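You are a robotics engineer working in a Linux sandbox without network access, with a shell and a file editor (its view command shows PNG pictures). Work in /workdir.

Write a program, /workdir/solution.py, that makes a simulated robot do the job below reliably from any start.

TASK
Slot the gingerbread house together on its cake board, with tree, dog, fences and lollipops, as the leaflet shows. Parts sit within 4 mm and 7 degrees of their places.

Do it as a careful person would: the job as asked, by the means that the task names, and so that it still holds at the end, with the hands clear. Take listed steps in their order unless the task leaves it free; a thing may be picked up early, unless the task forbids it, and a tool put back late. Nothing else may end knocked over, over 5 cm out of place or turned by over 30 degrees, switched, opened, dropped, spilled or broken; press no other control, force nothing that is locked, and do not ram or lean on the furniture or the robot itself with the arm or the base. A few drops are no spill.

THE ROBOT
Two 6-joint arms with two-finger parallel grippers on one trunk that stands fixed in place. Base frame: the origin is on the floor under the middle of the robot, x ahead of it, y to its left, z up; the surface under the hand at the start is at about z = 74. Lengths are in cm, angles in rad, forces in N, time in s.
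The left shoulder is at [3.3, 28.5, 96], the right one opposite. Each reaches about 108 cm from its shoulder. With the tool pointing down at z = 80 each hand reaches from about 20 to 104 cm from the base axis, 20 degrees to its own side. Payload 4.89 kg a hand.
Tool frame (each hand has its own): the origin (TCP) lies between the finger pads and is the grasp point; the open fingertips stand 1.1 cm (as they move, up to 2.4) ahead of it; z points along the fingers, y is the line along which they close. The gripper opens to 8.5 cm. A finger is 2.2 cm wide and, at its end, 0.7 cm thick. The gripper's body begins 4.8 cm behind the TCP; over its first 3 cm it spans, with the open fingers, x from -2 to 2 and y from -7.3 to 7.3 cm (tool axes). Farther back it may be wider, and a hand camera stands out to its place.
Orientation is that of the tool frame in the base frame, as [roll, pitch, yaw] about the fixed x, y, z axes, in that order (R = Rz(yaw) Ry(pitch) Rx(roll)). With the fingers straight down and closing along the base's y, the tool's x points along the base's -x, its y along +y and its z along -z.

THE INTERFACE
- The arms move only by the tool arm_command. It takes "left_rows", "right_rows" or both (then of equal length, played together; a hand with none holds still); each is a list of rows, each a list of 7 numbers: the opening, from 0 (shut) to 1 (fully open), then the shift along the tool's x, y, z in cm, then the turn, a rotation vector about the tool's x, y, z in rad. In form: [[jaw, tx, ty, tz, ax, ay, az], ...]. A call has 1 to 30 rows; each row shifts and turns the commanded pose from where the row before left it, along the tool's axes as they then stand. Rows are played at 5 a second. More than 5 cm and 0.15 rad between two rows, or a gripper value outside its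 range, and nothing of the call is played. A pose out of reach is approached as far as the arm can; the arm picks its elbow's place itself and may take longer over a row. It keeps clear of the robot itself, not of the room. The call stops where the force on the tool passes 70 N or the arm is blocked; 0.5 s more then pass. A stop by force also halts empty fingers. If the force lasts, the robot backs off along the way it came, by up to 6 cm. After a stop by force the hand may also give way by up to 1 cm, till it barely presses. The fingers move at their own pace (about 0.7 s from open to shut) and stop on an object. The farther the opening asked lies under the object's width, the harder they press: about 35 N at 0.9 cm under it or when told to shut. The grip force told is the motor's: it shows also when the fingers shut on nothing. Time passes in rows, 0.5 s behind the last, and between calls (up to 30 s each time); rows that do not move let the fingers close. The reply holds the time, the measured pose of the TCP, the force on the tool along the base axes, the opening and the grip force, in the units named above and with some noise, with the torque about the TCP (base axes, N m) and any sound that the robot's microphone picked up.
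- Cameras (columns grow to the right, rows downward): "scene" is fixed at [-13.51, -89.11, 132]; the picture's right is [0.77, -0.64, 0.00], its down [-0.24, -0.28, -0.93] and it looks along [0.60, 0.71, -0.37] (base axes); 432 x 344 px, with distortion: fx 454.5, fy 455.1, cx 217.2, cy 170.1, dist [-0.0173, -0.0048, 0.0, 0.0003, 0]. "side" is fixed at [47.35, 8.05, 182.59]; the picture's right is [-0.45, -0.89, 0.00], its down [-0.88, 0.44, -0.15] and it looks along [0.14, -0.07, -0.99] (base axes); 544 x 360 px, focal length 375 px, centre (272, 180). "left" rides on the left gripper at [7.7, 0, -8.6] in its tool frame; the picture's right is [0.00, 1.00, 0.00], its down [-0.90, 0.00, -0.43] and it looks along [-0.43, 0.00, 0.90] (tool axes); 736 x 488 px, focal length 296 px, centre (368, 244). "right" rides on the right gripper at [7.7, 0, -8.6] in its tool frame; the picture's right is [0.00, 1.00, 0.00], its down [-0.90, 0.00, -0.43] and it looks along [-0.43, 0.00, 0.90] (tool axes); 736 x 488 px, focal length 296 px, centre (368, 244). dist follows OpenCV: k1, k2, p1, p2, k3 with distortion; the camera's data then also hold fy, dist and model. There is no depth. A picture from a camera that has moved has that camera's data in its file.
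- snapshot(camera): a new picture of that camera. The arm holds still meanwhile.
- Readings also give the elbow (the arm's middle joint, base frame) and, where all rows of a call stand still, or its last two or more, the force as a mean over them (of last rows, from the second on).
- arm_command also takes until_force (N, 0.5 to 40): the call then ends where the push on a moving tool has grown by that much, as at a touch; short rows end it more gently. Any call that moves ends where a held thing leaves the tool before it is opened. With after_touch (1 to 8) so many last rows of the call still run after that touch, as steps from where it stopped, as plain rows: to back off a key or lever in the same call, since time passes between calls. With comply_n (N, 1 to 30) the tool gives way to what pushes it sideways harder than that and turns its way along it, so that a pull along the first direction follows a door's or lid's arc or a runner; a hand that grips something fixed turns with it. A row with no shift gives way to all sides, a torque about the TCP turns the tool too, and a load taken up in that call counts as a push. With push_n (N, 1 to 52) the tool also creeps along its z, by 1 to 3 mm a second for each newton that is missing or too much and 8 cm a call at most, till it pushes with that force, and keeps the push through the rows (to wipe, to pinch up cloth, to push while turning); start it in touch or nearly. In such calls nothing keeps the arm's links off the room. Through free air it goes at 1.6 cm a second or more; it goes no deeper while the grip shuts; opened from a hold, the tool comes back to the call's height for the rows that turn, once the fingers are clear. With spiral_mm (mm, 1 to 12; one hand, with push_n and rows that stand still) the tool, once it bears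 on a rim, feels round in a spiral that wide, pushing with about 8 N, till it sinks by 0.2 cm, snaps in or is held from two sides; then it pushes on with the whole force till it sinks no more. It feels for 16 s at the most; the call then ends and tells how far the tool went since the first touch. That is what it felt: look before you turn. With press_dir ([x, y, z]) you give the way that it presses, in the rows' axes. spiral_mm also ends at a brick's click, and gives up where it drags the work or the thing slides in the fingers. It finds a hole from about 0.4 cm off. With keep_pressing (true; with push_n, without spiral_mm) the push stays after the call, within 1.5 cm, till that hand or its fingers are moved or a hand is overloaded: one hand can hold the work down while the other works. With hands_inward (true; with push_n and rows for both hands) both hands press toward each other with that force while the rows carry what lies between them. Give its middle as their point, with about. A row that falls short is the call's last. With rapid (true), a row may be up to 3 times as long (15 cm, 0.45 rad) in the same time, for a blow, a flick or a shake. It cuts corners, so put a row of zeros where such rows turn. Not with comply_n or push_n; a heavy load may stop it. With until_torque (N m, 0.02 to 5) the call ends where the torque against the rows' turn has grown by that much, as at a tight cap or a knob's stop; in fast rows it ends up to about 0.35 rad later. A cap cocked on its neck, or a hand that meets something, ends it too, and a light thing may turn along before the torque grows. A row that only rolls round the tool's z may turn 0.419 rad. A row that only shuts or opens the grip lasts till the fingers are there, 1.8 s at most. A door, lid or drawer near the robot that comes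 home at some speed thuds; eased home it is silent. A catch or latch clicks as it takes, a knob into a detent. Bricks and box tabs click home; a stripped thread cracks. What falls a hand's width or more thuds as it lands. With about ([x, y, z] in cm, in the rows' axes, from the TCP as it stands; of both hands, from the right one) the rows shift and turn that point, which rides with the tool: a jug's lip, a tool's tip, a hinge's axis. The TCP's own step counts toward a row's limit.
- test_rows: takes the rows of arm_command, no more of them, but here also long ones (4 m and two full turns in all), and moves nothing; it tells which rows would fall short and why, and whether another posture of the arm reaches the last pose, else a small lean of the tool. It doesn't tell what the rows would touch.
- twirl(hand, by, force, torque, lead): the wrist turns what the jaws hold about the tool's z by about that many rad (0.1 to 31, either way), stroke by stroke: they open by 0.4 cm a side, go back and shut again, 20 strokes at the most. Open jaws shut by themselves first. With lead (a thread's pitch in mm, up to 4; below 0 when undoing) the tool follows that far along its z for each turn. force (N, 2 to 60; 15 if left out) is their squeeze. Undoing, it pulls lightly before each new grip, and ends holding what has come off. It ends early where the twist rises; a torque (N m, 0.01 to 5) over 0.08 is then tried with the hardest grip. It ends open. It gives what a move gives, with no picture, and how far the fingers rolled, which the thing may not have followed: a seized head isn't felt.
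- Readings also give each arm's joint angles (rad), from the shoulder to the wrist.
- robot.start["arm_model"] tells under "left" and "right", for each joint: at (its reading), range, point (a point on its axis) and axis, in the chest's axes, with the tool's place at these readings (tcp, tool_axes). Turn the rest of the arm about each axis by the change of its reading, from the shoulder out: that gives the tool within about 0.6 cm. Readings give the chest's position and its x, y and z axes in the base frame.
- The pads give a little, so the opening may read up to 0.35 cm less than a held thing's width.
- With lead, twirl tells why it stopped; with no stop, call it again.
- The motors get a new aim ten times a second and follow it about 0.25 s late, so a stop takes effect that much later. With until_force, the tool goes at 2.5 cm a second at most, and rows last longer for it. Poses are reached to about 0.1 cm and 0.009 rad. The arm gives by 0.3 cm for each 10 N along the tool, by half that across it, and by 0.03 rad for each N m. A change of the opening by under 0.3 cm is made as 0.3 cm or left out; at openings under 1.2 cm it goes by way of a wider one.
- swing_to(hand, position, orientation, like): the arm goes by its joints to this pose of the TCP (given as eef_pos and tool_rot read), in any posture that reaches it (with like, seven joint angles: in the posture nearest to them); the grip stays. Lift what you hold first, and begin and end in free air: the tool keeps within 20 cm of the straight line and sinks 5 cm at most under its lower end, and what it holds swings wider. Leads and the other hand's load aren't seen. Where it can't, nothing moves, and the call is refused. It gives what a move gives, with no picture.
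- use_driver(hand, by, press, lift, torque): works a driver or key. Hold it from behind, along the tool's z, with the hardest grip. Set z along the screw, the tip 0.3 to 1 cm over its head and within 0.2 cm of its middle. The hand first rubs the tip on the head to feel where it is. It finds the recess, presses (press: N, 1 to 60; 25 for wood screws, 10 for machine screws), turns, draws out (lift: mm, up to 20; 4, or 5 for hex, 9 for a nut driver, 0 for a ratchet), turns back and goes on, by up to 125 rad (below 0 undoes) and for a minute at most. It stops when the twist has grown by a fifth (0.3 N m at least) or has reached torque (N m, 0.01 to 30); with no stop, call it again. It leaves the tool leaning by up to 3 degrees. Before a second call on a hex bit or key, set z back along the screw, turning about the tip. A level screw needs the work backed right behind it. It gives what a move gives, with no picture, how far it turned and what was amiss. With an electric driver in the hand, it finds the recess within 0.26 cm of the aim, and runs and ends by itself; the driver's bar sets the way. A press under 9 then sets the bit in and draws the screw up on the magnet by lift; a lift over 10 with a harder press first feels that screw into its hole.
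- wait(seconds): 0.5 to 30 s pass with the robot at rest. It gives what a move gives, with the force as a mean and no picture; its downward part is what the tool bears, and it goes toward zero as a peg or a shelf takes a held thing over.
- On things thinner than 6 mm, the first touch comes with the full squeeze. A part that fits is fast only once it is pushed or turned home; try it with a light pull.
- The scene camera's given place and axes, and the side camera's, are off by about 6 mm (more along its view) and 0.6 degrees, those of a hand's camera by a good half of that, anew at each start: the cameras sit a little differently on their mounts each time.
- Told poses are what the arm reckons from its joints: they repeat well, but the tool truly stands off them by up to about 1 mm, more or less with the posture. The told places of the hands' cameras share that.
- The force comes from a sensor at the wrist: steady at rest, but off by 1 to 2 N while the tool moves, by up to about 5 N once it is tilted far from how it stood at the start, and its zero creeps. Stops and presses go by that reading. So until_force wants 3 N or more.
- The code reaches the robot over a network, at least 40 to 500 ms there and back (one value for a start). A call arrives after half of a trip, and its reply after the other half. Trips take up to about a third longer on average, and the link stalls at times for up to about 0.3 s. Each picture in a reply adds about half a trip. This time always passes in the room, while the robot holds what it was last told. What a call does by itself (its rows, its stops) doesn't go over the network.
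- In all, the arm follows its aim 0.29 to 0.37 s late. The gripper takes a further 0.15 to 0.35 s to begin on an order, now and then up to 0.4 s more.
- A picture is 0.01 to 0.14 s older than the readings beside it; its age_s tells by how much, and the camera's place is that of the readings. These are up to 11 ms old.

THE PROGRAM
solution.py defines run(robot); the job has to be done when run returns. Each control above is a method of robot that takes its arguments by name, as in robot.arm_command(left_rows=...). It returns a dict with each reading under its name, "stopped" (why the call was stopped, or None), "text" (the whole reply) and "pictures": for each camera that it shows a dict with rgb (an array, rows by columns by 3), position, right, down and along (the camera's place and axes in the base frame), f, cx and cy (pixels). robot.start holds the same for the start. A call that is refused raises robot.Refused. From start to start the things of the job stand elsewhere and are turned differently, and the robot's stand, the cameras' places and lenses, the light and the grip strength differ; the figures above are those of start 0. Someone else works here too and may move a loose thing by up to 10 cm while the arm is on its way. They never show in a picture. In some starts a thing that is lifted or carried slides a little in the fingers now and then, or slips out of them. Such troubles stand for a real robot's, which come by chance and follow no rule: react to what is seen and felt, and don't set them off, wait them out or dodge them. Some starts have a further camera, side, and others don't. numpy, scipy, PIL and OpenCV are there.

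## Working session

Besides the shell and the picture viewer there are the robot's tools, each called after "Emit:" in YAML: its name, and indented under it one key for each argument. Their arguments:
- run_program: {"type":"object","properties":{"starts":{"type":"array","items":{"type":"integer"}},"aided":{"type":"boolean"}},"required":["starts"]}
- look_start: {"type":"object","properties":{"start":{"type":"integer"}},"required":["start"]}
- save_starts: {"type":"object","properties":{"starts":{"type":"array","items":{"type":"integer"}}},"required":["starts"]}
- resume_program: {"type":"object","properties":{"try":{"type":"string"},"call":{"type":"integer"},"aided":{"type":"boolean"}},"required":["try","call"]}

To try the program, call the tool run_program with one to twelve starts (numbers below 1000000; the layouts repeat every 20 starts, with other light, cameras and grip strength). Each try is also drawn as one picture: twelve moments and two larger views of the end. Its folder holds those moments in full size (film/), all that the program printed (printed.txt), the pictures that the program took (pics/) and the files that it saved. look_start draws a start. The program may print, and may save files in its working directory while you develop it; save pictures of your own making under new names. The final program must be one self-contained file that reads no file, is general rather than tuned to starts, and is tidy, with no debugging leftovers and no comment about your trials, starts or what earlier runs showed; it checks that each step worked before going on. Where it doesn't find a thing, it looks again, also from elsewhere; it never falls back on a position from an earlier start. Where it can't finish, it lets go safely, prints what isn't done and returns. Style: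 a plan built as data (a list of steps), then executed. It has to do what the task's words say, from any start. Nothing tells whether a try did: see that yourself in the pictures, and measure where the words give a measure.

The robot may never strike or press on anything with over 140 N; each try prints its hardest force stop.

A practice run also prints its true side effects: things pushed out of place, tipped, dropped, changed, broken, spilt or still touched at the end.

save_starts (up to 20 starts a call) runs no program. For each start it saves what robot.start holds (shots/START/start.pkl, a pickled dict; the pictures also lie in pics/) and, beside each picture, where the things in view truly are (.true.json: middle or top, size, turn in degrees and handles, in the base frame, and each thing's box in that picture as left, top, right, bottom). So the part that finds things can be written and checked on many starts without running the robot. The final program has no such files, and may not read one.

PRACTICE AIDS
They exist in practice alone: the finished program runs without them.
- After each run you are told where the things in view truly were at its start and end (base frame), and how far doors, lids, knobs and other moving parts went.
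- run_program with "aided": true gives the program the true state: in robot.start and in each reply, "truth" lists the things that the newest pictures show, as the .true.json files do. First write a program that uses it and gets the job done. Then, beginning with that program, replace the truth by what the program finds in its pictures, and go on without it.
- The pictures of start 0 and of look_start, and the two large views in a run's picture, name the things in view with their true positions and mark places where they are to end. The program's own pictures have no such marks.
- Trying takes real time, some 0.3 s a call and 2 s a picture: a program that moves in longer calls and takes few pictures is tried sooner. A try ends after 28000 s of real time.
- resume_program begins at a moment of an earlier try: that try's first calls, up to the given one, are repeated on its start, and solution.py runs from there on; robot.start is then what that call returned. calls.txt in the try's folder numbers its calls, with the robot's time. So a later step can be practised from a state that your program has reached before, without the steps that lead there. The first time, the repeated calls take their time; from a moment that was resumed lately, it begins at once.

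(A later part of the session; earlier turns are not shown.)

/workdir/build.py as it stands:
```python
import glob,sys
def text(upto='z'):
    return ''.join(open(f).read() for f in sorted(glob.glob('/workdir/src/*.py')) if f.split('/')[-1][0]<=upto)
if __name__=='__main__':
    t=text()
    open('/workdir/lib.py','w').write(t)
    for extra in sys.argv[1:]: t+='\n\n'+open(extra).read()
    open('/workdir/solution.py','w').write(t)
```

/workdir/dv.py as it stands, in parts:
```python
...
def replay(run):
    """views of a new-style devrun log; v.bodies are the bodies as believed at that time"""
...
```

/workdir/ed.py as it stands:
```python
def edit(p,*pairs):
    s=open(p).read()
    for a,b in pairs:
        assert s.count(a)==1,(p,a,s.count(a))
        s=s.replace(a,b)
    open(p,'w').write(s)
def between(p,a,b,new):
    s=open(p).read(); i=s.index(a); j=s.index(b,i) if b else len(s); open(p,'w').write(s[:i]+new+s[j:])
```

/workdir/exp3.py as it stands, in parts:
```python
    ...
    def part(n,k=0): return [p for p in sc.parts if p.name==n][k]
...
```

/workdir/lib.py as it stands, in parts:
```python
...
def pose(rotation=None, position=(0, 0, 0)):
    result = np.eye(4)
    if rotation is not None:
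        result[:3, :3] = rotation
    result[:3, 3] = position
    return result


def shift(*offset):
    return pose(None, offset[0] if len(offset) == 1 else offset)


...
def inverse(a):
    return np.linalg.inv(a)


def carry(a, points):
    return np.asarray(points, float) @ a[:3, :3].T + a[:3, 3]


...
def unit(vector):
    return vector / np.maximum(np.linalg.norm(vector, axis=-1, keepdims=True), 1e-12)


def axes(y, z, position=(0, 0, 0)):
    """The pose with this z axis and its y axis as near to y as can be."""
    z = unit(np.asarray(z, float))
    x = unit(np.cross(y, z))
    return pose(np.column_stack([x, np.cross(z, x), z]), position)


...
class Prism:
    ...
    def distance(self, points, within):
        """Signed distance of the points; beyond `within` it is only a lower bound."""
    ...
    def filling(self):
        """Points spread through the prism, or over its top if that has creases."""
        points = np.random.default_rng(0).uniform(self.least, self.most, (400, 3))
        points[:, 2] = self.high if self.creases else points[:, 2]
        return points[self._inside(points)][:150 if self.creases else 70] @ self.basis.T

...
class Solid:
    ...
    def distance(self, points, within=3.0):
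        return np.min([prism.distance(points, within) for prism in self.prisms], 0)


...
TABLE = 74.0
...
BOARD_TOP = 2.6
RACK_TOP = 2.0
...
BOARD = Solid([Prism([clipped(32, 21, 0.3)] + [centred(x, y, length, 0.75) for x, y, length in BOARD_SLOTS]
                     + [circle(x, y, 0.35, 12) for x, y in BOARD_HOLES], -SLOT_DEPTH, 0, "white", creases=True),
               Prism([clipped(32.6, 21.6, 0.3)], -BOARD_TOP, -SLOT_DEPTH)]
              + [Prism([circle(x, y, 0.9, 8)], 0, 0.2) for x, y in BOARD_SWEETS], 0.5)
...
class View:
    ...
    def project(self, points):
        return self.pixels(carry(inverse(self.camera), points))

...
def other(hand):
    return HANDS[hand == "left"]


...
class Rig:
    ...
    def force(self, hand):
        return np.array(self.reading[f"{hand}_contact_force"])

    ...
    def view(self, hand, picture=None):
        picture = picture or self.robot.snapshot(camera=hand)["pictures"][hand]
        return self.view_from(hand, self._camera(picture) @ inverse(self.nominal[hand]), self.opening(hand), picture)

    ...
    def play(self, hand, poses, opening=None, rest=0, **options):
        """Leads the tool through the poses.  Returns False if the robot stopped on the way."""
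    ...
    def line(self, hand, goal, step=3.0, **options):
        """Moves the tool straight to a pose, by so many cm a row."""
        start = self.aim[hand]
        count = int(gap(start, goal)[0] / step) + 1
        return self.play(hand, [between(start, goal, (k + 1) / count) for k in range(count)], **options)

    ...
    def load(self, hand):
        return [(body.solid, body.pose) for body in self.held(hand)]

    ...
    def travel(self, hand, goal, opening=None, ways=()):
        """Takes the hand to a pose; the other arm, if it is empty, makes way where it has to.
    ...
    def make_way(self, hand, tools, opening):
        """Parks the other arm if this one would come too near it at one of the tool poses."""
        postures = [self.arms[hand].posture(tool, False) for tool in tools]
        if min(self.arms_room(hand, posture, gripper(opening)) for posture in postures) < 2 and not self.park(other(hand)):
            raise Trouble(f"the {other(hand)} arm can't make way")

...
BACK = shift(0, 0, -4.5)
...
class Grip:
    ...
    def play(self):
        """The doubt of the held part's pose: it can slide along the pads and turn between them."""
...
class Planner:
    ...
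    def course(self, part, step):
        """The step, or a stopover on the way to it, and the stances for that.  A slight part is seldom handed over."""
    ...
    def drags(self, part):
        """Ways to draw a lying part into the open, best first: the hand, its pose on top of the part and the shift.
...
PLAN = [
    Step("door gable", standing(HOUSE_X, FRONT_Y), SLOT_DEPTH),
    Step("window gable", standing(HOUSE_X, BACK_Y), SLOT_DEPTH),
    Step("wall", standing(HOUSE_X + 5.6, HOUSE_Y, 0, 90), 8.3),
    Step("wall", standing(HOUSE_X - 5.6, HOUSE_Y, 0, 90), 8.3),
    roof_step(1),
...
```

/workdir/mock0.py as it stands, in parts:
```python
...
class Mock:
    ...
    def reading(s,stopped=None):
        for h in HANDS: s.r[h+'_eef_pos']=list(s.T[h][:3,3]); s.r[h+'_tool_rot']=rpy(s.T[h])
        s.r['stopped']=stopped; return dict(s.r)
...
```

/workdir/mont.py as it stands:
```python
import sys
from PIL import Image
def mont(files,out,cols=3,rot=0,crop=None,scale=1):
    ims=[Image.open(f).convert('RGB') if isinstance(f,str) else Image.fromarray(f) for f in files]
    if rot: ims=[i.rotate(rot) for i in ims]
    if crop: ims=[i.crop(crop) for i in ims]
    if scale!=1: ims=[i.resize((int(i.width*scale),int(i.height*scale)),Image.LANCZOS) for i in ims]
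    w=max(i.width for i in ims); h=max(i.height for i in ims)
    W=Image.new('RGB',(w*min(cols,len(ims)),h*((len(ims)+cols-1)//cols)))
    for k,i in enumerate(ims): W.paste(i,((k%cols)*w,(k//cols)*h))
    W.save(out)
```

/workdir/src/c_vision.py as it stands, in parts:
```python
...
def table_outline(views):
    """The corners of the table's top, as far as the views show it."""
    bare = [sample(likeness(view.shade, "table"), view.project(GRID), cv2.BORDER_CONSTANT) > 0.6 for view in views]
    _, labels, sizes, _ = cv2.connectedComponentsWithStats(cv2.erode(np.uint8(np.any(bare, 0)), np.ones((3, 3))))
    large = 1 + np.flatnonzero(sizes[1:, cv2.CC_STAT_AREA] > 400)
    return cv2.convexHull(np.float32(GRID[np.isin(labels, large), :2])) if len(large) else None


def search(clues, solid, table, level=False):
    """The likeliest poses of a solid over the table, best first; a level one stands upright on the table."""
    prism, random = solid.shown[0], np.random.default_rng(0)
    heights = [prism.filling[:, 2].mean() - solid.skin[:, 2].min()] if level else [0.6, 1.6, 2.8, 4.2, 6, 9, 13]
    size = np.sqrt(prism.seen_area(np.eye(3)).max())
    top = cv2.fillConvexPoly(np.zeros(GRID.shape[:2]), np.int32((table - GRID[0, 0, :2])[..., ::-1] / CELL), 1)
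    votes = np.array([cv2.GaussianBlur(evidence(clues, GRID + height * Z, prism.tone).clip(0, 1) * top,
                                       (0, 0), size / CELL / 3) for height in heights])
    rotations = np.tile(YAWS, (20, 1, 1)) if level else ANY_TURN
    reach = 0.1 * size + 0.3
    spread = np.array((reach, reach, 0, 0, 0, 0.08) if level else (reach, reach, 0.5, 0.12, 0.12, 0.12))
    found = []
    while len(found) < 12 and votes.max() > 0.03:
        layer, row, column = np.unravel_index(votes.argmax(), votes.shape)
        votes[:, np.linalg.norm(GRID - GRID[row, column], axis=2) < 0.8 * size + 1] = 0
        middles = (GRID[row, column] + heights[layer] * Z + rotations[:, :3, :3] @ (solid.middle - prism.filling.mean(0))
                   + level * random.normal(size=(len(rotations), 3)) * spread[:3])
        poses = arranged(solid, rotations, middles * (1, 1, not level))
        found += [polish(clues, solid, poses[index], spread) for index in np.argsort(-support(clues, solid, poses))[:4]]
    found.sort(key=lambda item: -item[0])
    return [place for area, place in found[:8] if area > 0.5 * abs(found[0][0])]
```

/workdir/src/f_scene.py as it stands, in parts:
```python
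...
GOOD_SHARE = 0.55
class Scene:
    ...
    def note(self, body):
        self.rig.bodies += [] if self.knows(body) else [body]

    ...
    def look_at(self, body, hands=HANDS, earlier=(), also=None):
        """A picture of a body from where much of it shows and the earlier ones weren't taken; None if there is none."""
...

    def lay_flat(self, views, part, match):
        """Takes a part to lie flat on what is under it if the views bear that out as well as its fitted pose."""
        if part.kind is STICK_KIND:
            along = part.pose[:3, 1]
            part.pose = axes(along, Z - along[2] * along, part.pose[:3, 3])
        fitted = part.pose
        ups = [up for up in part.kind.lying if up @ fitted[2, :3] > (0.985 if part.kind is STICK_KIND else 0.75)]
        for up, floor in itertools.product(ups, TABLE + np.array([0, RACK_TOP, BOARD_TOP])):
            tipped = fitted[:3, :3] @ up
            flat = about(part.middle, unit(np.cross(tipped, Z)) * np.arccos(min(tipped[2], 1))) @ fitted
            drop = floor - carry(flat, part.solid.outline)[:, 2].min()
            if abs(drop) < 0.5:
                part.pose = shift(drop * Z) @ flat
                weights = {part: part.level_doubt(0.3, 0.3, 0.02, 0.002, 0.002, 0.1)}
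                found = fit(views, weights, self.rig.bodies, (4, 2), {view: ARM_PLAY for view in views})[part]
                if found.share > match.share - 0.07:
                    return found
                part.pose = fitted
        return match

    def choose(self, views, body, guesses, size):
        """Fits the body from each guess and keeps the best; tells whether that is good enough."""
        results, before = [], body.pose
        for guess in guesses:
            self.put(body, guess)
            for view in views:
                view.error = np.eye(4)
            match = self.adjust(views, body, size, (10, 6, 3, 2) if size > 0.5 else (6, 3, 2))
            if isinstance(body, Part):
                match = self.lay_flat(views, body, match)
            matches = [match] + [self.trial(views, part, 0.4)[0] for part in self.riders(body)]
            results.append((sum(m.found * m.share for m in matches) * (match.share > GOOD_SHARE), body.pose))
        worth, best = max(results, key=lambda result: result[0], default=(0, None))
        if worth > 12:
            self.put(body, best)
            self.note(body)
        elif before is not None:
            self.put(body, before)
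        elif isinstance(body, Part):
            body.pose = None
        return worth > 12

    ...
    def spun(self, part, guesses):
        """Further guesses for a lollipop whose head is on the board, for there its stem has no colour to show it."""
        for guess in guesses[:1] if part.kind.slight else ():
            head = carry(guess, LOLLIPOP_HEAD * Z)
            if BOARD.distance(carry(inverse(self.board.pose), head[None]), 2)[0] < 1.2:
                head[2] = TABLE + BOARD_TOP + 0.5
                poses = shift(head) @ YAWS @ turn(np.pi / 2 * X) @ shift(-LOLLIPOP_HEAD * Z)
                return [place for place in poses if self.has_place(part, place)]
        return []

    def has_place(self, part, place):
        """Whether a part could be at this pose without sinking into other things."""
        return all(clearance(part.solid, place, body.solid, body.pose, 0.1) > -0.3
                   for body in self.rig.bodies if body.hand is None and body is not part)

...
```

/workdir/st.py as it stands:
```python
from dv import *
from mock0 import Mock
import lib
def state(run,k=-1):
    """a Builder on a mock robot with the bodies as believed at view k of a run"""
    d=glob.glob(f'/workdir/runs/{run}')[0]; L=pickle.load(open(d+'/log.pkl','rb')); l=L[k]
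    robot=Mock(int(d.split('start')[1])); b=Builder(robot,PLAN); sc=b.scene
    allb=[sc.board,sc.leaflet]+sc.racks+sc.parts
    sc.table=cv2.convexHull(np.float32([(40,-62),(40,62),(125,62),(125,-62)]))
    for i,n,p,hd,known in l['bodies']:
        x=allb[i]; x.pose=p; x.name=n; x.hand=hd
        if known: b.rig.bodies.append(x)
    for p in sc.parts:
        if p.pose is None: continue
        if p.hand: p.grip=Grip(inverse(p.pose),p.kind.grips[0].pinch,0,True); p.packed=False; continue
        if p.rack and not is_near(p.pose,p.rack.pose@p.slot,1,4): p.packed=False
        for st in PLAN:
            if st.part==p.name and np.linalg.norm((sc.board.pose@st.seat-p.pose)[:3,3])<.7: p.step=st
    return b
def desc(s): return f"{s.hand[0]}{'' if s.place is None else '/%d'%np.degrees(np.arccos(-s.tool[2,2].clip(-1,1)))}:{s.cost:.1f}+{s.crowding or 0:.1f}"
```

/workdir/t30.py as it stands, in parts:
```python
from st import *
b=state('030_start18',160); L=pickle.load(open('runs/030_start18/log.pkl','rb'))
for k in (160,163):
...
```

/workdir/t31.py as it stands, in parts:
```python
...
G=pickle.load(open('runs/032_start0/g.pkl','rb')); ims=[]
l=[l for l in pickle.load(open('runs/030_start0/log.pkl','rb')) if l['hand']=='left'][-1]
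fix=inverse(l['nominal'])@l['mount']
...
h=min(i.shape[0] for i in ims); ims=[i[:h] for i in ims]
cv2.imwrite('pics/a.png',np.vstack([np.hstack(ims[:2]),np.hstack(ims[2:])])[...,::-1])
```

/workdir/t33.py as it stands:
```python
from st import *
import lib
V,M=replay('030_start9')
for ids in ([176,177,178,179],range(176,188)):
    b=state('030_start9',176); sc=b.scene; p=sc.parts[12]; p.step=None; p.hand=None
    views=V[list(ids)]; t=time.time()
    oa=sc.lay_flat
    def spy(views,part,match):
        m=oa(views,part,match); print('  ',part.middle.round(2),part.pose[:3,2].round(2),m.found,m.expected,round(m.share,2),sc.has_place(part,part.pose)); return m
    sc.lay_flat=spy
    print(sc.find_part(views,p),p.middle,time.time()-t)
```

```bash
cd /workdir && sed -i 's/(40,-62),(40,62),(125,62),(125,-62)/(38,-56),(38,56),(125,56),(125,-56)/' st.py && python3 - <<'EOF'
from ed import *
edit('src/f_scene.py',("for guess in guesses[:1] if part.kind.slight else ():","for guess in guesses if part.kind.slight else ():"))
edit('src/c_vision.py',("for area, place in found[:8] if area > 0.5 * abs(found[0][0])]","for area, place in found[:12] if area > 0.4 * abs(found[0][0])]"))
EOF
python3 build.py devrun.py; python3 t33.py; python3 - <<'EOF'
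from dv import *
for r in ('030_start9','030_start18','030_start0'):
    V,M=replay(r); print(r,table_outline(V[:10])[:,0].round(0).tolist())
EOF
```

```text
   [44.63 56.68 76.5 ] [-0.93  0.38  0.  ] 32 113 0.28 True
   [45.2  55.93 76.5 ] [-0.93  0.36 -0.  ] 19 101 0.19 True
   [44.82 58.17 75.6 ] [-1.   -0.02  0.02] 20 97 0.21 True
   [44.77 55.96 76.5 ] [-0.95  0.32 -0.  ] 23 100 0.23 True
   [46.01 53.12 77.21] [-0.96  0.28 -0.1 ] 28 114 0.25 True
   [45.6  53.67 77.1 ] [-1.   -0.03  0.  ] 29 124 0.23 True
   [58.39 -7.03 76.56] [-0.9  -0.24  0.35] 43 66 0.65 False
   [41.91 53.09 77.1 ] [ 1. -0. -0.] 35 123 0.28 True
   [42.49 52.63 77.33] [ 0.96 -0.27  0.08] 40 110 0.36 True
   [57.64 -9.   76.02] [-0.76  0.49  0.43] 15 40 0.38 False
   [57.17 -9.62 76.72] [-0.42  0.89  0.18] 28 68 0.41 False
   [56.85 -9.86 76.96] [-0.27  0.96 -0.08] 41 106 0.39 False
   [56.66 -5.34 77.1 ] [-0.08 -1.   -0.  ] 67 141 0.48 True
   [56.67 -5.34 77.1 ] [-0.07 -1.   -0.  ] 64 142 0.45 True
   [55.89 -5.34 78.1 ] [ 0.23 -0.95 -0.23] 62 153 0.41 True
   [55.42 -5.6  77.62] [ 0.43 -0.9   0.06] 38 119 0.32 True
   [55.01 -5.85 77.1 ] [ 0.63 -0.78 -0.  ] 29 110 0.26 True
   [54.55 -6.37 77.1 ] [ 0.84 -0.54  0.  ] 35 169 0.21 True
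   [54.54 -6.37 77.1 ] [ 0.84 -0.54  0.  ] 35 170 0.21 True
   [54.64 -7.36 76.5 ] [ 0.97 -0.24  0.  ] 26 63 0.41 False
   [54.33 -7.52 76.5 ] [ 1.   -0.03  0.  ] 36 104 0.35 False
   [54.32 -7.53 76.5 ] [ 1.   -0.03  0.  ] 35 104 0.34 False
   [54.34 -8.39 77.1 ] [ 0.93  0.38 -0.  ] 77 207 0.37 True
   [54.65 -8.92 77.1 ] [0.79 0.61 0.  ] 132 203 0.65 True
   [54.66 -8.78 77.61] [ 0.79  0.61 -0.  ] 118 208 0.57 True
   [54.67 -8.77 77.61] [0.79 0.61 0.  ] 115 207 0.56 True
   [54.66 -8.79 77.61] [0.79 0.61 0.  ] 119 209 0.57 True
   [54.66 -8.93 77.1 ] [0.79 0.61 0.  ] 129 203 0.64 True
   [55.75 -9.6  78.39] [ 0.27  0.91 -0.33] 78 182 0.43 True
   [56.11 -9.79 78.06] [ 0.1   0.99 -0.13] 79 178 0.44 True
   [56.71 -9.76 77.1 ] [-0.13  0.99  0.  ] 64 139 0.46 True
   [56.74 -9.75 77.1 ] [-0.15  0.99  0.  ] 64 137 0.47 True
   [57.49 -9.41 76.7 ] [-0.48  0.83  0.29] 44 78 0.56 False
   [58.38 -8.41 76.87] [-0.88  0.39  0.25] 45 67 0.67 False
   [58.57 -8.   77.1 ] [-0.98  0.2   0.  ] 34 60 0.57 True
   [58.61 -7.69 77.1 ] [-1.    0.06  0.  ] 36 61 0.59 True
   [58.59 -7.3  77.06] [-0.98 -0.11  0.16] 42 67 0.63 False
   [58.51 -6.97 77.16] [-0.96 -0.26  0.14] 44 68 0.65 True
   [56.66 -5.36 77.1 ] [-0.08 -1.   -0.  ] 66 142 0.46 True
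True [54.648 -8.917 77.099] 5.868046045303345
   [56.95 -9.71 77.08] [-0.42  0.86  0.3 ] 39 121 0.32 False
   [57.89 -9.05 75.81] [-0.78  0.53  0.33] 34 65 0.52 False
   [58.15 -9.03 75.99] [-0.85  0.48  0.21] 32 65 0.49 False
   [ 57.12 -10.3   75.94] [-0.65  0.76  0.05] 17 52 0.33 False
   [56.62 -5.38 77.1 ] [-0.09 -1.    0.  ] 86 205 0.42 True
   [56.48 -5.4  77.62] [-0.06 -0.99  0.09] 103 231 0.45 True
   [55.6 -5.5 77.1] [ 0.36 -0.93  0.  ] 55 266 0.21 True
   [54.52 -6.39 76.74] [ 0.83 -0.52  0.22] 58 196 0.3 False
   [54.53 -6.37 77.1 ] [ 0.84 -0.54  0.  ] 64 345 0.19 True
   [54.52 -6.37 77.1 ] [ 0.84 -0.54  0.  ] 63 347 0.18 True
   [54.28 -6.86 76.84] [ 0.94 -0.3   0.18] 52 155 0.34 False
   [54.27 -7.38 76.76] [ 0.97 -0.06  0.25] 62 199 0.31 False
   [54.22 -7.44 76.71] [ 0.98 -0.06  0.2 ] 64 189 0.34 False
   [52.63 -7.45 76.5 ] [1. 0. 0.] 97 327 0.3 False
   [52.88 -8.91 77.69] [0.95 0.32 0.03] 83 516 0.16 True
   [54.72 -8.81 77.62] [0.8  0.6  0.01] 236 416 0.57 True
   [54.68 -8.81 77.63] [0.79 0.62 0.02] 227 407 0.56 True
   [54.68 -8.81 77.63] [0.79 0.62 0.02] 229 406 0.56 True
   [54.67 -8.83 77.65] [0.78 0.62 0.06] 232 412 0.56 True
   [54.65 -8.85 77.66] [0.78 0.62 0.07] 237 414 0.57 True
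   [55.74 -9.71 78.45] [ 0.26  0.91 -0.32] 111 337 0.33 True
   [55.81 -9.69 78.34] [ 0.23  0.9  -0.36] 105 309 0.34 True
   [56.35 -9.73 77.65] [ 0.02  1.   -0.1 ] 95 287 0.33 True
   [56.73 -9.63 77.41] [-0.18  0.97  0.16] 96 209 0.46 False
   [56.96 -9.71 77.1 ] [-0.26  0.97  0.  ] 76 187 0.41 True
   [58.25 -8.58 76.98] [-0.85  0.46  0.25] 65 115 0.57 False
   [58.4  -8.27 76.95] [-0.91  0.33  0.25] 63 112 0.56 False
   [58.57 -7.91 77.1 ] [-0.99  0.15  0.  ] 49 106 0.46 True
   [58.58 -7.39 77.1 ] [-1.   -0.09  0.  ] 50 105 0.48 True
   [58.5  -6.95 77.1 ] [-0.96 -0.29  0.  ] 52 105 0.5 True
   [58.13 -6.21 77.24] [-0.79 -0.6   0.11] 60 114 0.53 True
   [57.82 -5.87 77.47] [-0.66 -0.75  0.04] 64 119 0.54 True
   [56.63 -5.39 77.1 ] [-0.1 -1.   0. ] 84 204 0.41 True
   [56.63 -5.38 77.1 ] [-0.09 -1.    0.  ] 88 205 0.43 True
True [54.654 -8.851 77.656] 11.581966400146484
030_start9 [[109.0, -16.0], [109.0, 61.0], [39.0, 61.0], [39.0, -45.0], [39.0, -65.0], [109.0, -65.0], [109.0, -65.0]]
030_start18 [[109.0, 69.0], [109.0, 70.0], [39.0, 70.0], [39.0, 33.0], [39.0, -55.0], [109.0, -55.0], [109.0, -53.0]]
030_start0 [[115.0, -54.0], [114.0, 70.0], [44.0, 70.0], [44.0, -55.0], [114.0, -55.0]]
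```

```bash
cd /workdir && python3 - <<'EOF'
from ed import *
edit('src/f_scene.py',("            if abs(drop) < 0.5:","            if abs(drop) < 0.8:"),
("""            results.append((sum(m.found * m.share for m in matches) * (match.share > GOOD_SHARE), body.pose))
""","""            worth = sum(m.found * m.share for m in matches) * (match.share > GOOD_SHARE)
            sunk = isinstance(body, Part) and not body.packed and not self.has_place(body, body.pose)
            results.append((worth * (0.4 if sunk else 1), body.pose))
"""))
EOF
python3 build.py devrun.py; cat > t34.py <<'EOF'
from st import *
b=state('030_start9',176); sc=b.scene; p=sc.parts[12]; p.step=None; p.hand=None; sc.note(p)
d=unit(np.array([.79,.61,0])); p.pose=axes(Z,d,np.array([54.65,-8.92,77.1])); p.pose=p.pose@shift(-p.solid.middle); print(p.middle,p.pose[:3,2])
for k in range(4):
    t=time.time(); g,c=b.planner.course(p,PLAN[-1]); print('course',c and [desc(s) for s in c],time.time()-t)
    if c: break
    t=time.time(); r=next(b.planner.drags(p),None); print('drag',time.time()-t)
    if r is None: break
    h,T,w=r; print(h,T[:3,3].round(2),T[:3,2].round(2),T[:3,0].round(2),w.round(2)); p.pose=shift(w)@p.pose
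EOF
python3 t34.py
```

```text
[54.65 -8.92 77.1 ] [0.792 0.611 0.   ]
course None 26.062047719955444
drag 4.373706579208374
right [52.16 -9.3  79.57] [ 0.32 -0.12 -0.94] [-0.95 -0.02 -0.32] [-2.82  1.03  0.  ]
course ['l/36:1.1+1.8', 'l/36:1.1+1.9', 'l/36:1.0+1.9', 'l/53:1.7+0.0'] 13.700700044631958
```

```bash
cd /workdir && python3 mkres.py 030_start9 854 +
```

```text
view 176 call 859 []
```

Emit:
resume_program:
  try: "030_start9"
  call: 854
  aided: true

```text
start 9: the program ran to its end; ended at 3229 s after 147 calls; force stops 0; side effects: none; picture: runs/035_start9/film.png
truly, at the start (base frame, cm): cake board middle [59.3, -0.2, 75.3], turned -89.0 degrees; window gable middle [75.3, 26.5, 81.1], turned -90.0 degrees; door gable middle [70.3, 26.6, 81.1], turned -90.0 degrees; gingerbread wall middle [60.3, 26.6, 78.0], turned -90.0 degrees; gingerbread wall middle [65.3, 26.6, 78.0], turned -90.0 degrees; roof panel middle [46.2, 39.3, 75.3], turned -164.0 degrees; roof panel middle [46.8, -37.0, 75.3], turned -10.0 degrees; peppermint stick middle [39.7, -4.8, 74.7], turned 171.0 degrees; forked tree half middle [72.5, -26.3, 78.7], turned -101.0 degrees; pointed tree half middle [71.1, -34.0, 79.2], turned -101.0 degrees; gingerbread dog middle [67.9, -29.2, 77.8], turned -101.0 degrees; gingerbread fence middle [64.7, -24.8, 76.7], turned -101.0 degrees; gingerbread fence middle [63.2, -32.5, 76.7], turned -101.0 degrees; red lollipop middle [49.4, -25.2, 74.5], turned -67.0 degrees; yellow lollipop middle [76.3, -14.7, 74.5], turned -99.0 degrees; biscuit rack middle [67.9, -29.4, 75.0], turned -101.0 degrees
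truly, at the end (base frame, cm): cake board middle [59.3, -0.2, 75.3], turned -89.0 degrees; window gable middle [66.3, -6.0, 81.8], turned -89.0 degrees; door gable middle [58.3, -6.2, 81.8], turned -89.0 degrees; gingerbread wall middle [62.5, -11.7, 80.1], turned -178.0 degrees; gingerbread wall middle [62.1, -0.6, 80.1], turned 1.0 degrees; roof panel middle [62.2, -1.7, 86.9], turned -89.0 degrees; roof panel middle [62.3, -10.5, 86.9], turned 91.0 degrees; peppermint stick middle [62.3, -6.1, 89.3], turned 91.0 degrees; forked tree half middle [64.3, 10.4, 79.4], turned -88.0 degrees; pointed tree half middle [64.2, 10.4, 81.3], turned -179.0 degrees; gingerbread dog middle [57.0, 7.5, 78.6], turned -89.0 degrees; gingerbread fence middle [51.0, 4.6, 77.5], turned -89.0 degrees; gingerbread fence middle [50.8, 11.4, 77.5], turned -89.0 degrees; red lollipop middle [51.6, -2.0, 78.9], turned 93.0 degrees; yellow lollipop middle [54.7, -8.9, 77.1], turned 127.0 degrees
yellow lollipop: no grip had room to take the yellow lollipop to its seat
yellow lollipop: no grip had room to take the yellow lollipop to its seat
yellow lollipop: no grip had room to take the yellow lollipop to its seat
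yellow lollipop: no grip had room to take the yellow lollipop to its seat
yellow lollipop: no grip had room to take the yellow lollipop to its seat
yellow lollipop: no grip had room to take the yellow lollipop to its seat
yellow lollipop: no grip had room to take the yellow lollipop to its seat
yellow lollipop: no grip had room to take the yellow lollipop to its seat
yellow lollipop: no grip had room to take the yellow lollipop to its seat
yellow lollipop: no grip had room to take the yellow lollipop to its seat
yellow lollipop: no grip had room to take the yellow lollipop to its seat
yellow lollipop: no grip had room to take the yellow lollipop to its seat
Stopping the yellow lollipop can't be set in
undone ['yellow lollipop']
```

```bash
cd /workdir && grep -vE " fit |has_moved|-> (True|False)$|sighted|seq|pinch|gauge|set_in|recover|line_up|grasp| rot " runs/035_start9/trace.txt | cut -c1-130 | head -70
```

```text
[0] carry_out yellow lollipop t=2364 cpu=1
[0]  locate yellow lollipop
[0]   hunt yellow lollipop
[12]    find_part yellow lollipop
[12]     -> False vs truth [-3.16 -1.98  4.22] tilt 90
[29]    find_part yellow lollipop
[29]     -> True vs truth [0.02 0.14 0.43] tilt 90
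[35]   -> [54.63 -8.89 77.1 ] vs truth [-0.07  0.01 -0.  ] tilt 90
[35]  chain  cpu 23.8
[35]  draw_clear yellow lollipop
[43]  locate yellow lollipop
[50]   hunt yellow lollipop
[61]    find_part yellow lollipop
[61]     -> False vs truth [-2.88  1.04 -0.  ] tilt 90
[77]    find_part yellow lollipop
[77]     -> True vs truth [-0.03  0.05  0.  ] tilt 90
[82]   -> [54.62 -8.97 76.5 ] vs truth [-0.08 -0.07 -0.6 ] tilt 90
[82]  chain  cpu 26.0
[82]  draw_clear yellow lollipop
[82]  locate yellow lollipop
[87]   -> [54.55 -8.95 76.5 ] vs truth [-0.15 -0.05 -0.6 ] tilt 90
[87]  chain  cpu 25.1
[87]  draw_clear yellow lollipop
[87]  locate yellow lollipop
[91]   -> [54.74 -8.92 76.39] vs truth [ 0.04 -0.02 -0.71] tilt 90
[91]  chain  cpu 23.5
[91]  draw_clear yellow lollipop
[91]  locate yellow lollipop
[95]   -> [54.57 -9.   76.5 ] vs truth [-0.13 -0.1  -0.6 ] tilt 90
[95]  chain  cpu 25.8
[95]  draw_clear yellow lollipop
[95]  locate yellow lollipop
[99]   -> [54.5  -9.01 76.59] vs truth [-0.2  -0.11 -0.51] tilt 90
[99]  chain  cpu 20.8
[99]  draw_clear yellow lollipop
[99]  locate yellow lollipop
[103]   hunt yellow lollipop
[115]    find_part yellow lollipop
[115]     -> True vs truth [-0.04 -0.08 -0.  ] tilt 90
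[120]   -> [54.71 -8.85 76.51] vs truth [ 0.01  0.05 -0.59] tilt 90
[120]  chain  cpu 25.8
[120]  draw_clear yellow lollipop
[120]  locate yellow lollipop
[125]   -> [54.6  -8.89 76.5 ] vs truth [-0.1   0.01 -0.6 ] tilt 90
[125]  chain  cpu 25.0
[125]  draw_clear yellow lollipop
[125]  locate yellow lollipop
[129]   -> [54.57 -8.91 76.5 ] vs truth [-0.13 -0.01 -0.6 ] tilt 90
[129]  chain  cpu 26.5
[129]  draw_clear yellow lollipop
[129]  locate yellow lollipop
[133]   -> [54.59 -8.92 76.5 ] vs truth [-0.11 -0.02 -0.6 ] tilt 90
[133]  chain  cpu 26.3
[133]  draw_clear yellow lollipop
[133]  locate yellow lollipop
[140]   -> [54.57 -8.84 76.5 ] vs truth [-0.13  0.06 -0.6 ] tilt 90
[140]  chain  cpu 25.8
[140]  draw_clear yellow lollipop
[140]  locate yellow lollipop
[144]   -> [54.59 -8.87 76.5 ] vs truth [-0.11  0.03 -0.6 ] tilt 90
[144]  chain  cpu 26.1
[144]  draw_clear yellow lollipop
[144]  TROUBLE the yellow lollipop can't be set in
[147] end cpu 454.141066842
```

```bash
cd /workdir && python3 - <<'EOF'
from ed import *
edit('src/f_scene.py',("""        for up, floor in itertools.product(ups, TABLE + np.array([0, RACK_TOP, BOARD_TOP])):
""","""        floor = self.floor_under(carry(fitted, part.solid.shown[0].filling.mean(0)))
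        for up in ups:
"""),("""    def lay_flat(self, views, part, match):
""","""    def floor_under(self, point):
        \"\"\"The height of the board, the rack or the table under a point.\"\"\"
        for body in filter(self.knows, [self.board] + self.racks):
            if (np.abs(carry(inverse(body.pose), point)[:2]) < body.solid.outline[:, :2].max(0)).all():
                return body.pose[2, 3]
        return TABLE

    def lay_flat(self, views, part, match):
"""),("""            if BOARD.distance(carry(inverse(self.board.pose), head[None]), 2)[0] < 1.2:
                head[2] = TABLE + BOARD_TOP + 0.5
""","""            if self.floor_under(head) == self.board.pose[2, 3]:
                head[2] = self.board.pose[2, 3] + 0.5
"""))
EOF
cat > exp12.py <<'EOF'
def _go(b):
    rig=b.rig; p=b.scene.parts[12]
    def tr():
        rig.view(h); return [t['centre'] for t in rig.reading['truth'] if t['name']==p.name]
    h,tool,way=next(b.planner.drags(p)); print(h,tool[:3,3],tool[:3,2],tool[:3,0],way)
    st=lambda n:print(n,rig.tool(h)[:3,3]-tool[:3,3],rig.force(h),rig.reading['stopped'],tr(),flush=True)
    rig.make_way(h,[tool,shift(way)@tool],0)
    rig.travel(h,tool@BACK,0.1); st('back')
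    rig.line(h,tool@shift(0,0,-.3),.5,rest=4,until_force=4); st('near')
    rig.play(h,[],rest=6,push_n=4); st('pressed'); b.scene.look_at(p,[other(h)])
    rig.line(h,shift(way/3)@rig.aim[h],.25,push_n=4); st('third'); rig.view(other(h))
    rig.line(h,shift(way*2/3)@rig.aim[h],.25,push_n=4); st('all'); rig.view(other(h))
EOF
python3 - <<'EOF'
import pickle
L=pickle.load(open('/workdir/runs/035_start9/log.pkl','rb'))
print([(k,l['call']) for k,l in enumerate(L)][8:20])
EOF
grep -n "" runs/035_start9/calls.txt | sed -n '886,900p'
```

```text
[(8, 23), (9, 25), (10, 27), (11, 29), (12, 32), (13, 35), (14, 46), (15, 50), (16, 55), (17, 57), (18, 59), (19, 61)]
886:886 2474.2 s snapshot
887:887 2482.3 s arm_command
888:888 2485.3 s arm_command
889:889 2485.5 s snapshot
890:890 2515.1 s arm_command
891:891 2521.9 s arm_command
892:892 2526.1 s arm_command
893:893 2531.7 s arm_command
894:894 2535.1 s arm_command
895:895 2537.2 s arm_command
896:896 2540.6 s arm_command
897:897 2542.6 s arm_command
898:898 2544.8 s arm_command
899:899 2549.8 s arm_command
900:900 2550.0 s snapshot
```

```bash
cd /workdir && sed -i 's/^def _go(b):/def _go(b):\n    q=b.scene.parts[12]; q.pose=axes(Z,unit(np.array([.79,.61,0])),np.array([54.63,-8.89,77.1]))@shift(-q.solid.middle)/' exp12.py && python3 mkres.py 035_start9 35 exp12.py
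```

```text
view 13 call 35 []
```

Emit:
resume_program:
  try: "030_start9"
  call: 854
  aided: true

```text
start 9: the program ran to its end; ended at 2425 s after 21 calls; force stops 0; side effects: none; picture: runs/036_start9/film.png
truly, at the start (base frame, cm): cake board middle [59.3, -0.2, 75.3], turned -89.0 degrees; window gable middle [75.3, 26.5, 81.1], turned -90.0 degrees; door gable middle [70.3, 26.6, 81.1], turned -90.0 degrees; gingerbread wall middle [60.3, 26.6, 78.0], turned -90.0 degrees; gingerbread wall middle [65.3, 26.6, 78.0], turned -90.0 degrees; roof panel middle [46.2, 39.3, 75.3], turned -164.0 degrees; roof panel middle [46.8, -37.0, 75.3], turned -10.0 degrees; peppermint stick middle [39.7, -4.8, 74.7], turned 171.0 degrees; forked tree half middle [72.5, -26.3, 78.7], turned -101.0 degrees; pointed tree half middle [71.1, -34.0, 79.2], turned -101.0 degrees; gingerbread dog middle [67.9, -29.2, 77.8], turned -101.0 degrees; gingerbread fence middle [64.7, -24.8, 76.7], turned -101.0 degrees; gingerbread fence middle [63.2, -32.5, 76.7], turned -101.0 degrees; red lollipop middle [49.4, -25.2, 74.5], turned -67.0 degrees; yellow lollipop middle [76.3, -14.7, 74.5], turned -99.0 degrees; biscuit rack middle [67.9, -29.4, 75.0], turned -101.0 degrees
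truly, at the end (base frame, cm): cake board middle [59.3, -0.2, 75.3], turned -89.0 degrees; window gable middle [66.3, -6.0, 81.8], turned -89.0 degrees; door gable middle [58.3, -6.2, 81.8], turned -89.0 degrees; gingerbread wall middle [62.5, -11.7, 80.1], turned -178.0 degrees; gingerbread wall middle [62.1, -0.6, 80.1], turned 1.0 degrees; roof panel middle [62.2, -1.7, 86.9], turned -89.0 degrees; roof panel middle [62.3, -10.5, 86.9], turned 91.0 degrees; peppermint stick middle [62.3, -6.1, 89.3], turned 91.0 degrees; forked tree half middle [64.3, 10.4, 79.4], turned -88.0 degrees; pointed tree half middle [64.2, 10.4, 81.3], turned -179.0 degrees; gingerbread dog middle [57.0, 7.5, 78.6], turned -89.0 degrees; gingerbread fence middle [51.0, 4.6, 77.5], turned -89.0 degrees; gingerbread fence middle [50.8, 11.4, 77.5], turned -89.0 degrees; red lollipop middle [51.6, -2.0, 78.9], turned 93.0 degrees; yellow lollipop middle [54.8, -8.9, 77.1], turned 127.0 degrees
right [52.14 -9.27 79.57] [ 0.32 -0.12 -0.94] [-0.95 -0.02 -0.32] [-2.82  1.03  0.  ]
back [-1.41  0.52  4.26] [ 0.1  0.7 -0.4] None [[54.7, -8.9, 77.1]]
near [-0.07  0.01  0.25] [-0.5  0.2  0.3] None [[54.7, -8.9, 77.1]]
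pressed [ 0.14 -0.   -0.2 ] [-0.4  0.6  2.2] None [[54.8, -8.9, 77.0]]
third [-0.62  0.26 -0.35] [ 2.7 -1.1  4.2] None [[54.8, -8.9, 77.1]]
all [-2.38  0.93 -0.37] [ 5.3 -1.2  8.2] None [[54.8, -8.9, 77.1]]
undone ['yellow lollipop']
```

```bash
cd /workdir && cat runs/036_start9/trace.txt | cut -c1-400; python3 - <<'EOF'
from dv import *
V,M=replay('036_start9'); ims=[]
for k in range(len(V)):
    v=V[k]
    if k<2: continue
    c=np.clip(v.project(np.array([53.2,-9.5,77.6])),70,v.size-70).astype(int)
    ims.append(cv2.resize(v.rgb[c[1]-70:c[1]+70,c[0]-70:c[0]+70].astype(np.uint8),None,fx=3,fy=3,interpolation=cv2.INTER_CUBIC))
mont(ims,'pics/a.png',3)
EOF
```

```text
[21] end cpu 8.164347147Traceback (most recent call last):
  File "<stdin>", line 4, in <module>
  File "/workdir/dv.py", line 119, in __getitem__
    l=L[k]; h=l['hand']; assert h in files[k]
                                ^^^^^^^^^^^^^
AssertionError
```

View /workdir/pics/a.png

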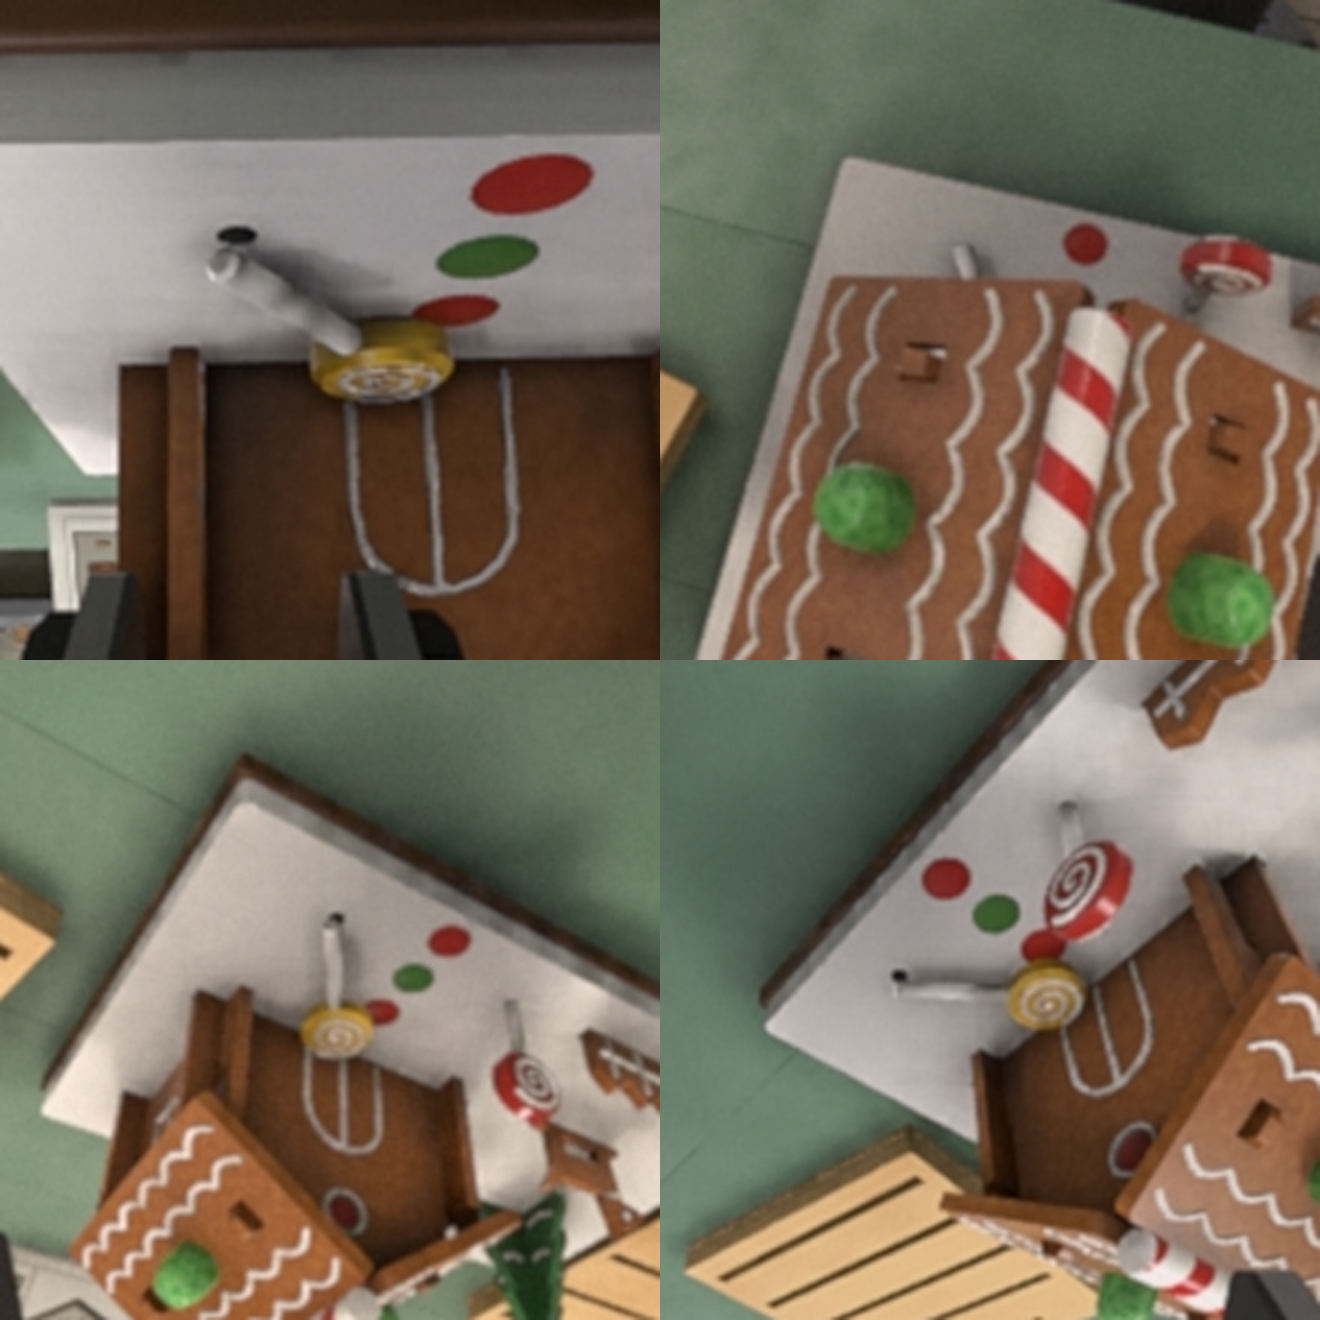

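```bash
cd /workdir; ls; wc src/*.py; ls runs | tail -12
```

```text
base.py
build.py
dev.py
devres.py
devrun.py
dv.py
ed.py
exp1.py
exp10.py
exp11.py
exp12.py
exp2.py
exp3.py
exp4.py
exp5.py
exp6.py
exp7.py
exp8.py
exp9.py
leaflets.pkl
lib.py
m0.txt
m1.txt
mkres.py
mock0.py
mock1.py
mock2.py
mock3.py
mock_a.txt
mont.py
pics
runs
shots
solution.py
src
src_030
st.py
start0
summ.py
summ2.py
t1.py
t10.py
t11.py
t12.py
t13.py
t14.py
t15.py
t16.py
t17.py
t18.py
t19.py
t2.py
t20.py
t21.py
t22.py
t23.py
t24.py
t25.py
t26.py
t27.py
t28.py
t29.py
t3.py
t30.py
t31.py
t32.py
t33.py
t34.py
t4.py
t5.py
t6.py
t7.py
t8.py
t9.py
tones.pkl
   286   1466  11586 src/a_geometry.py
   115    823   5908 src/b_models.py
   387   2449  19899 src/c_vision.py
   420   2583  21880 src/d_motion.py
   189   1302   8988 src/e_kit.py
   393   2367  20420 src/f_scene.py
   285   1946  15227 src/g_planner.py
   375   1926  17556 src/h_builder.py
    41    163   1538 src/i_plan.py
  2491  15025 123002 total
030_start14
030_start16
030_start17
030_start18
030_start5
030_start9
031_start18
032_start0
033_start9
034_start9
035_start9
036_start9
```

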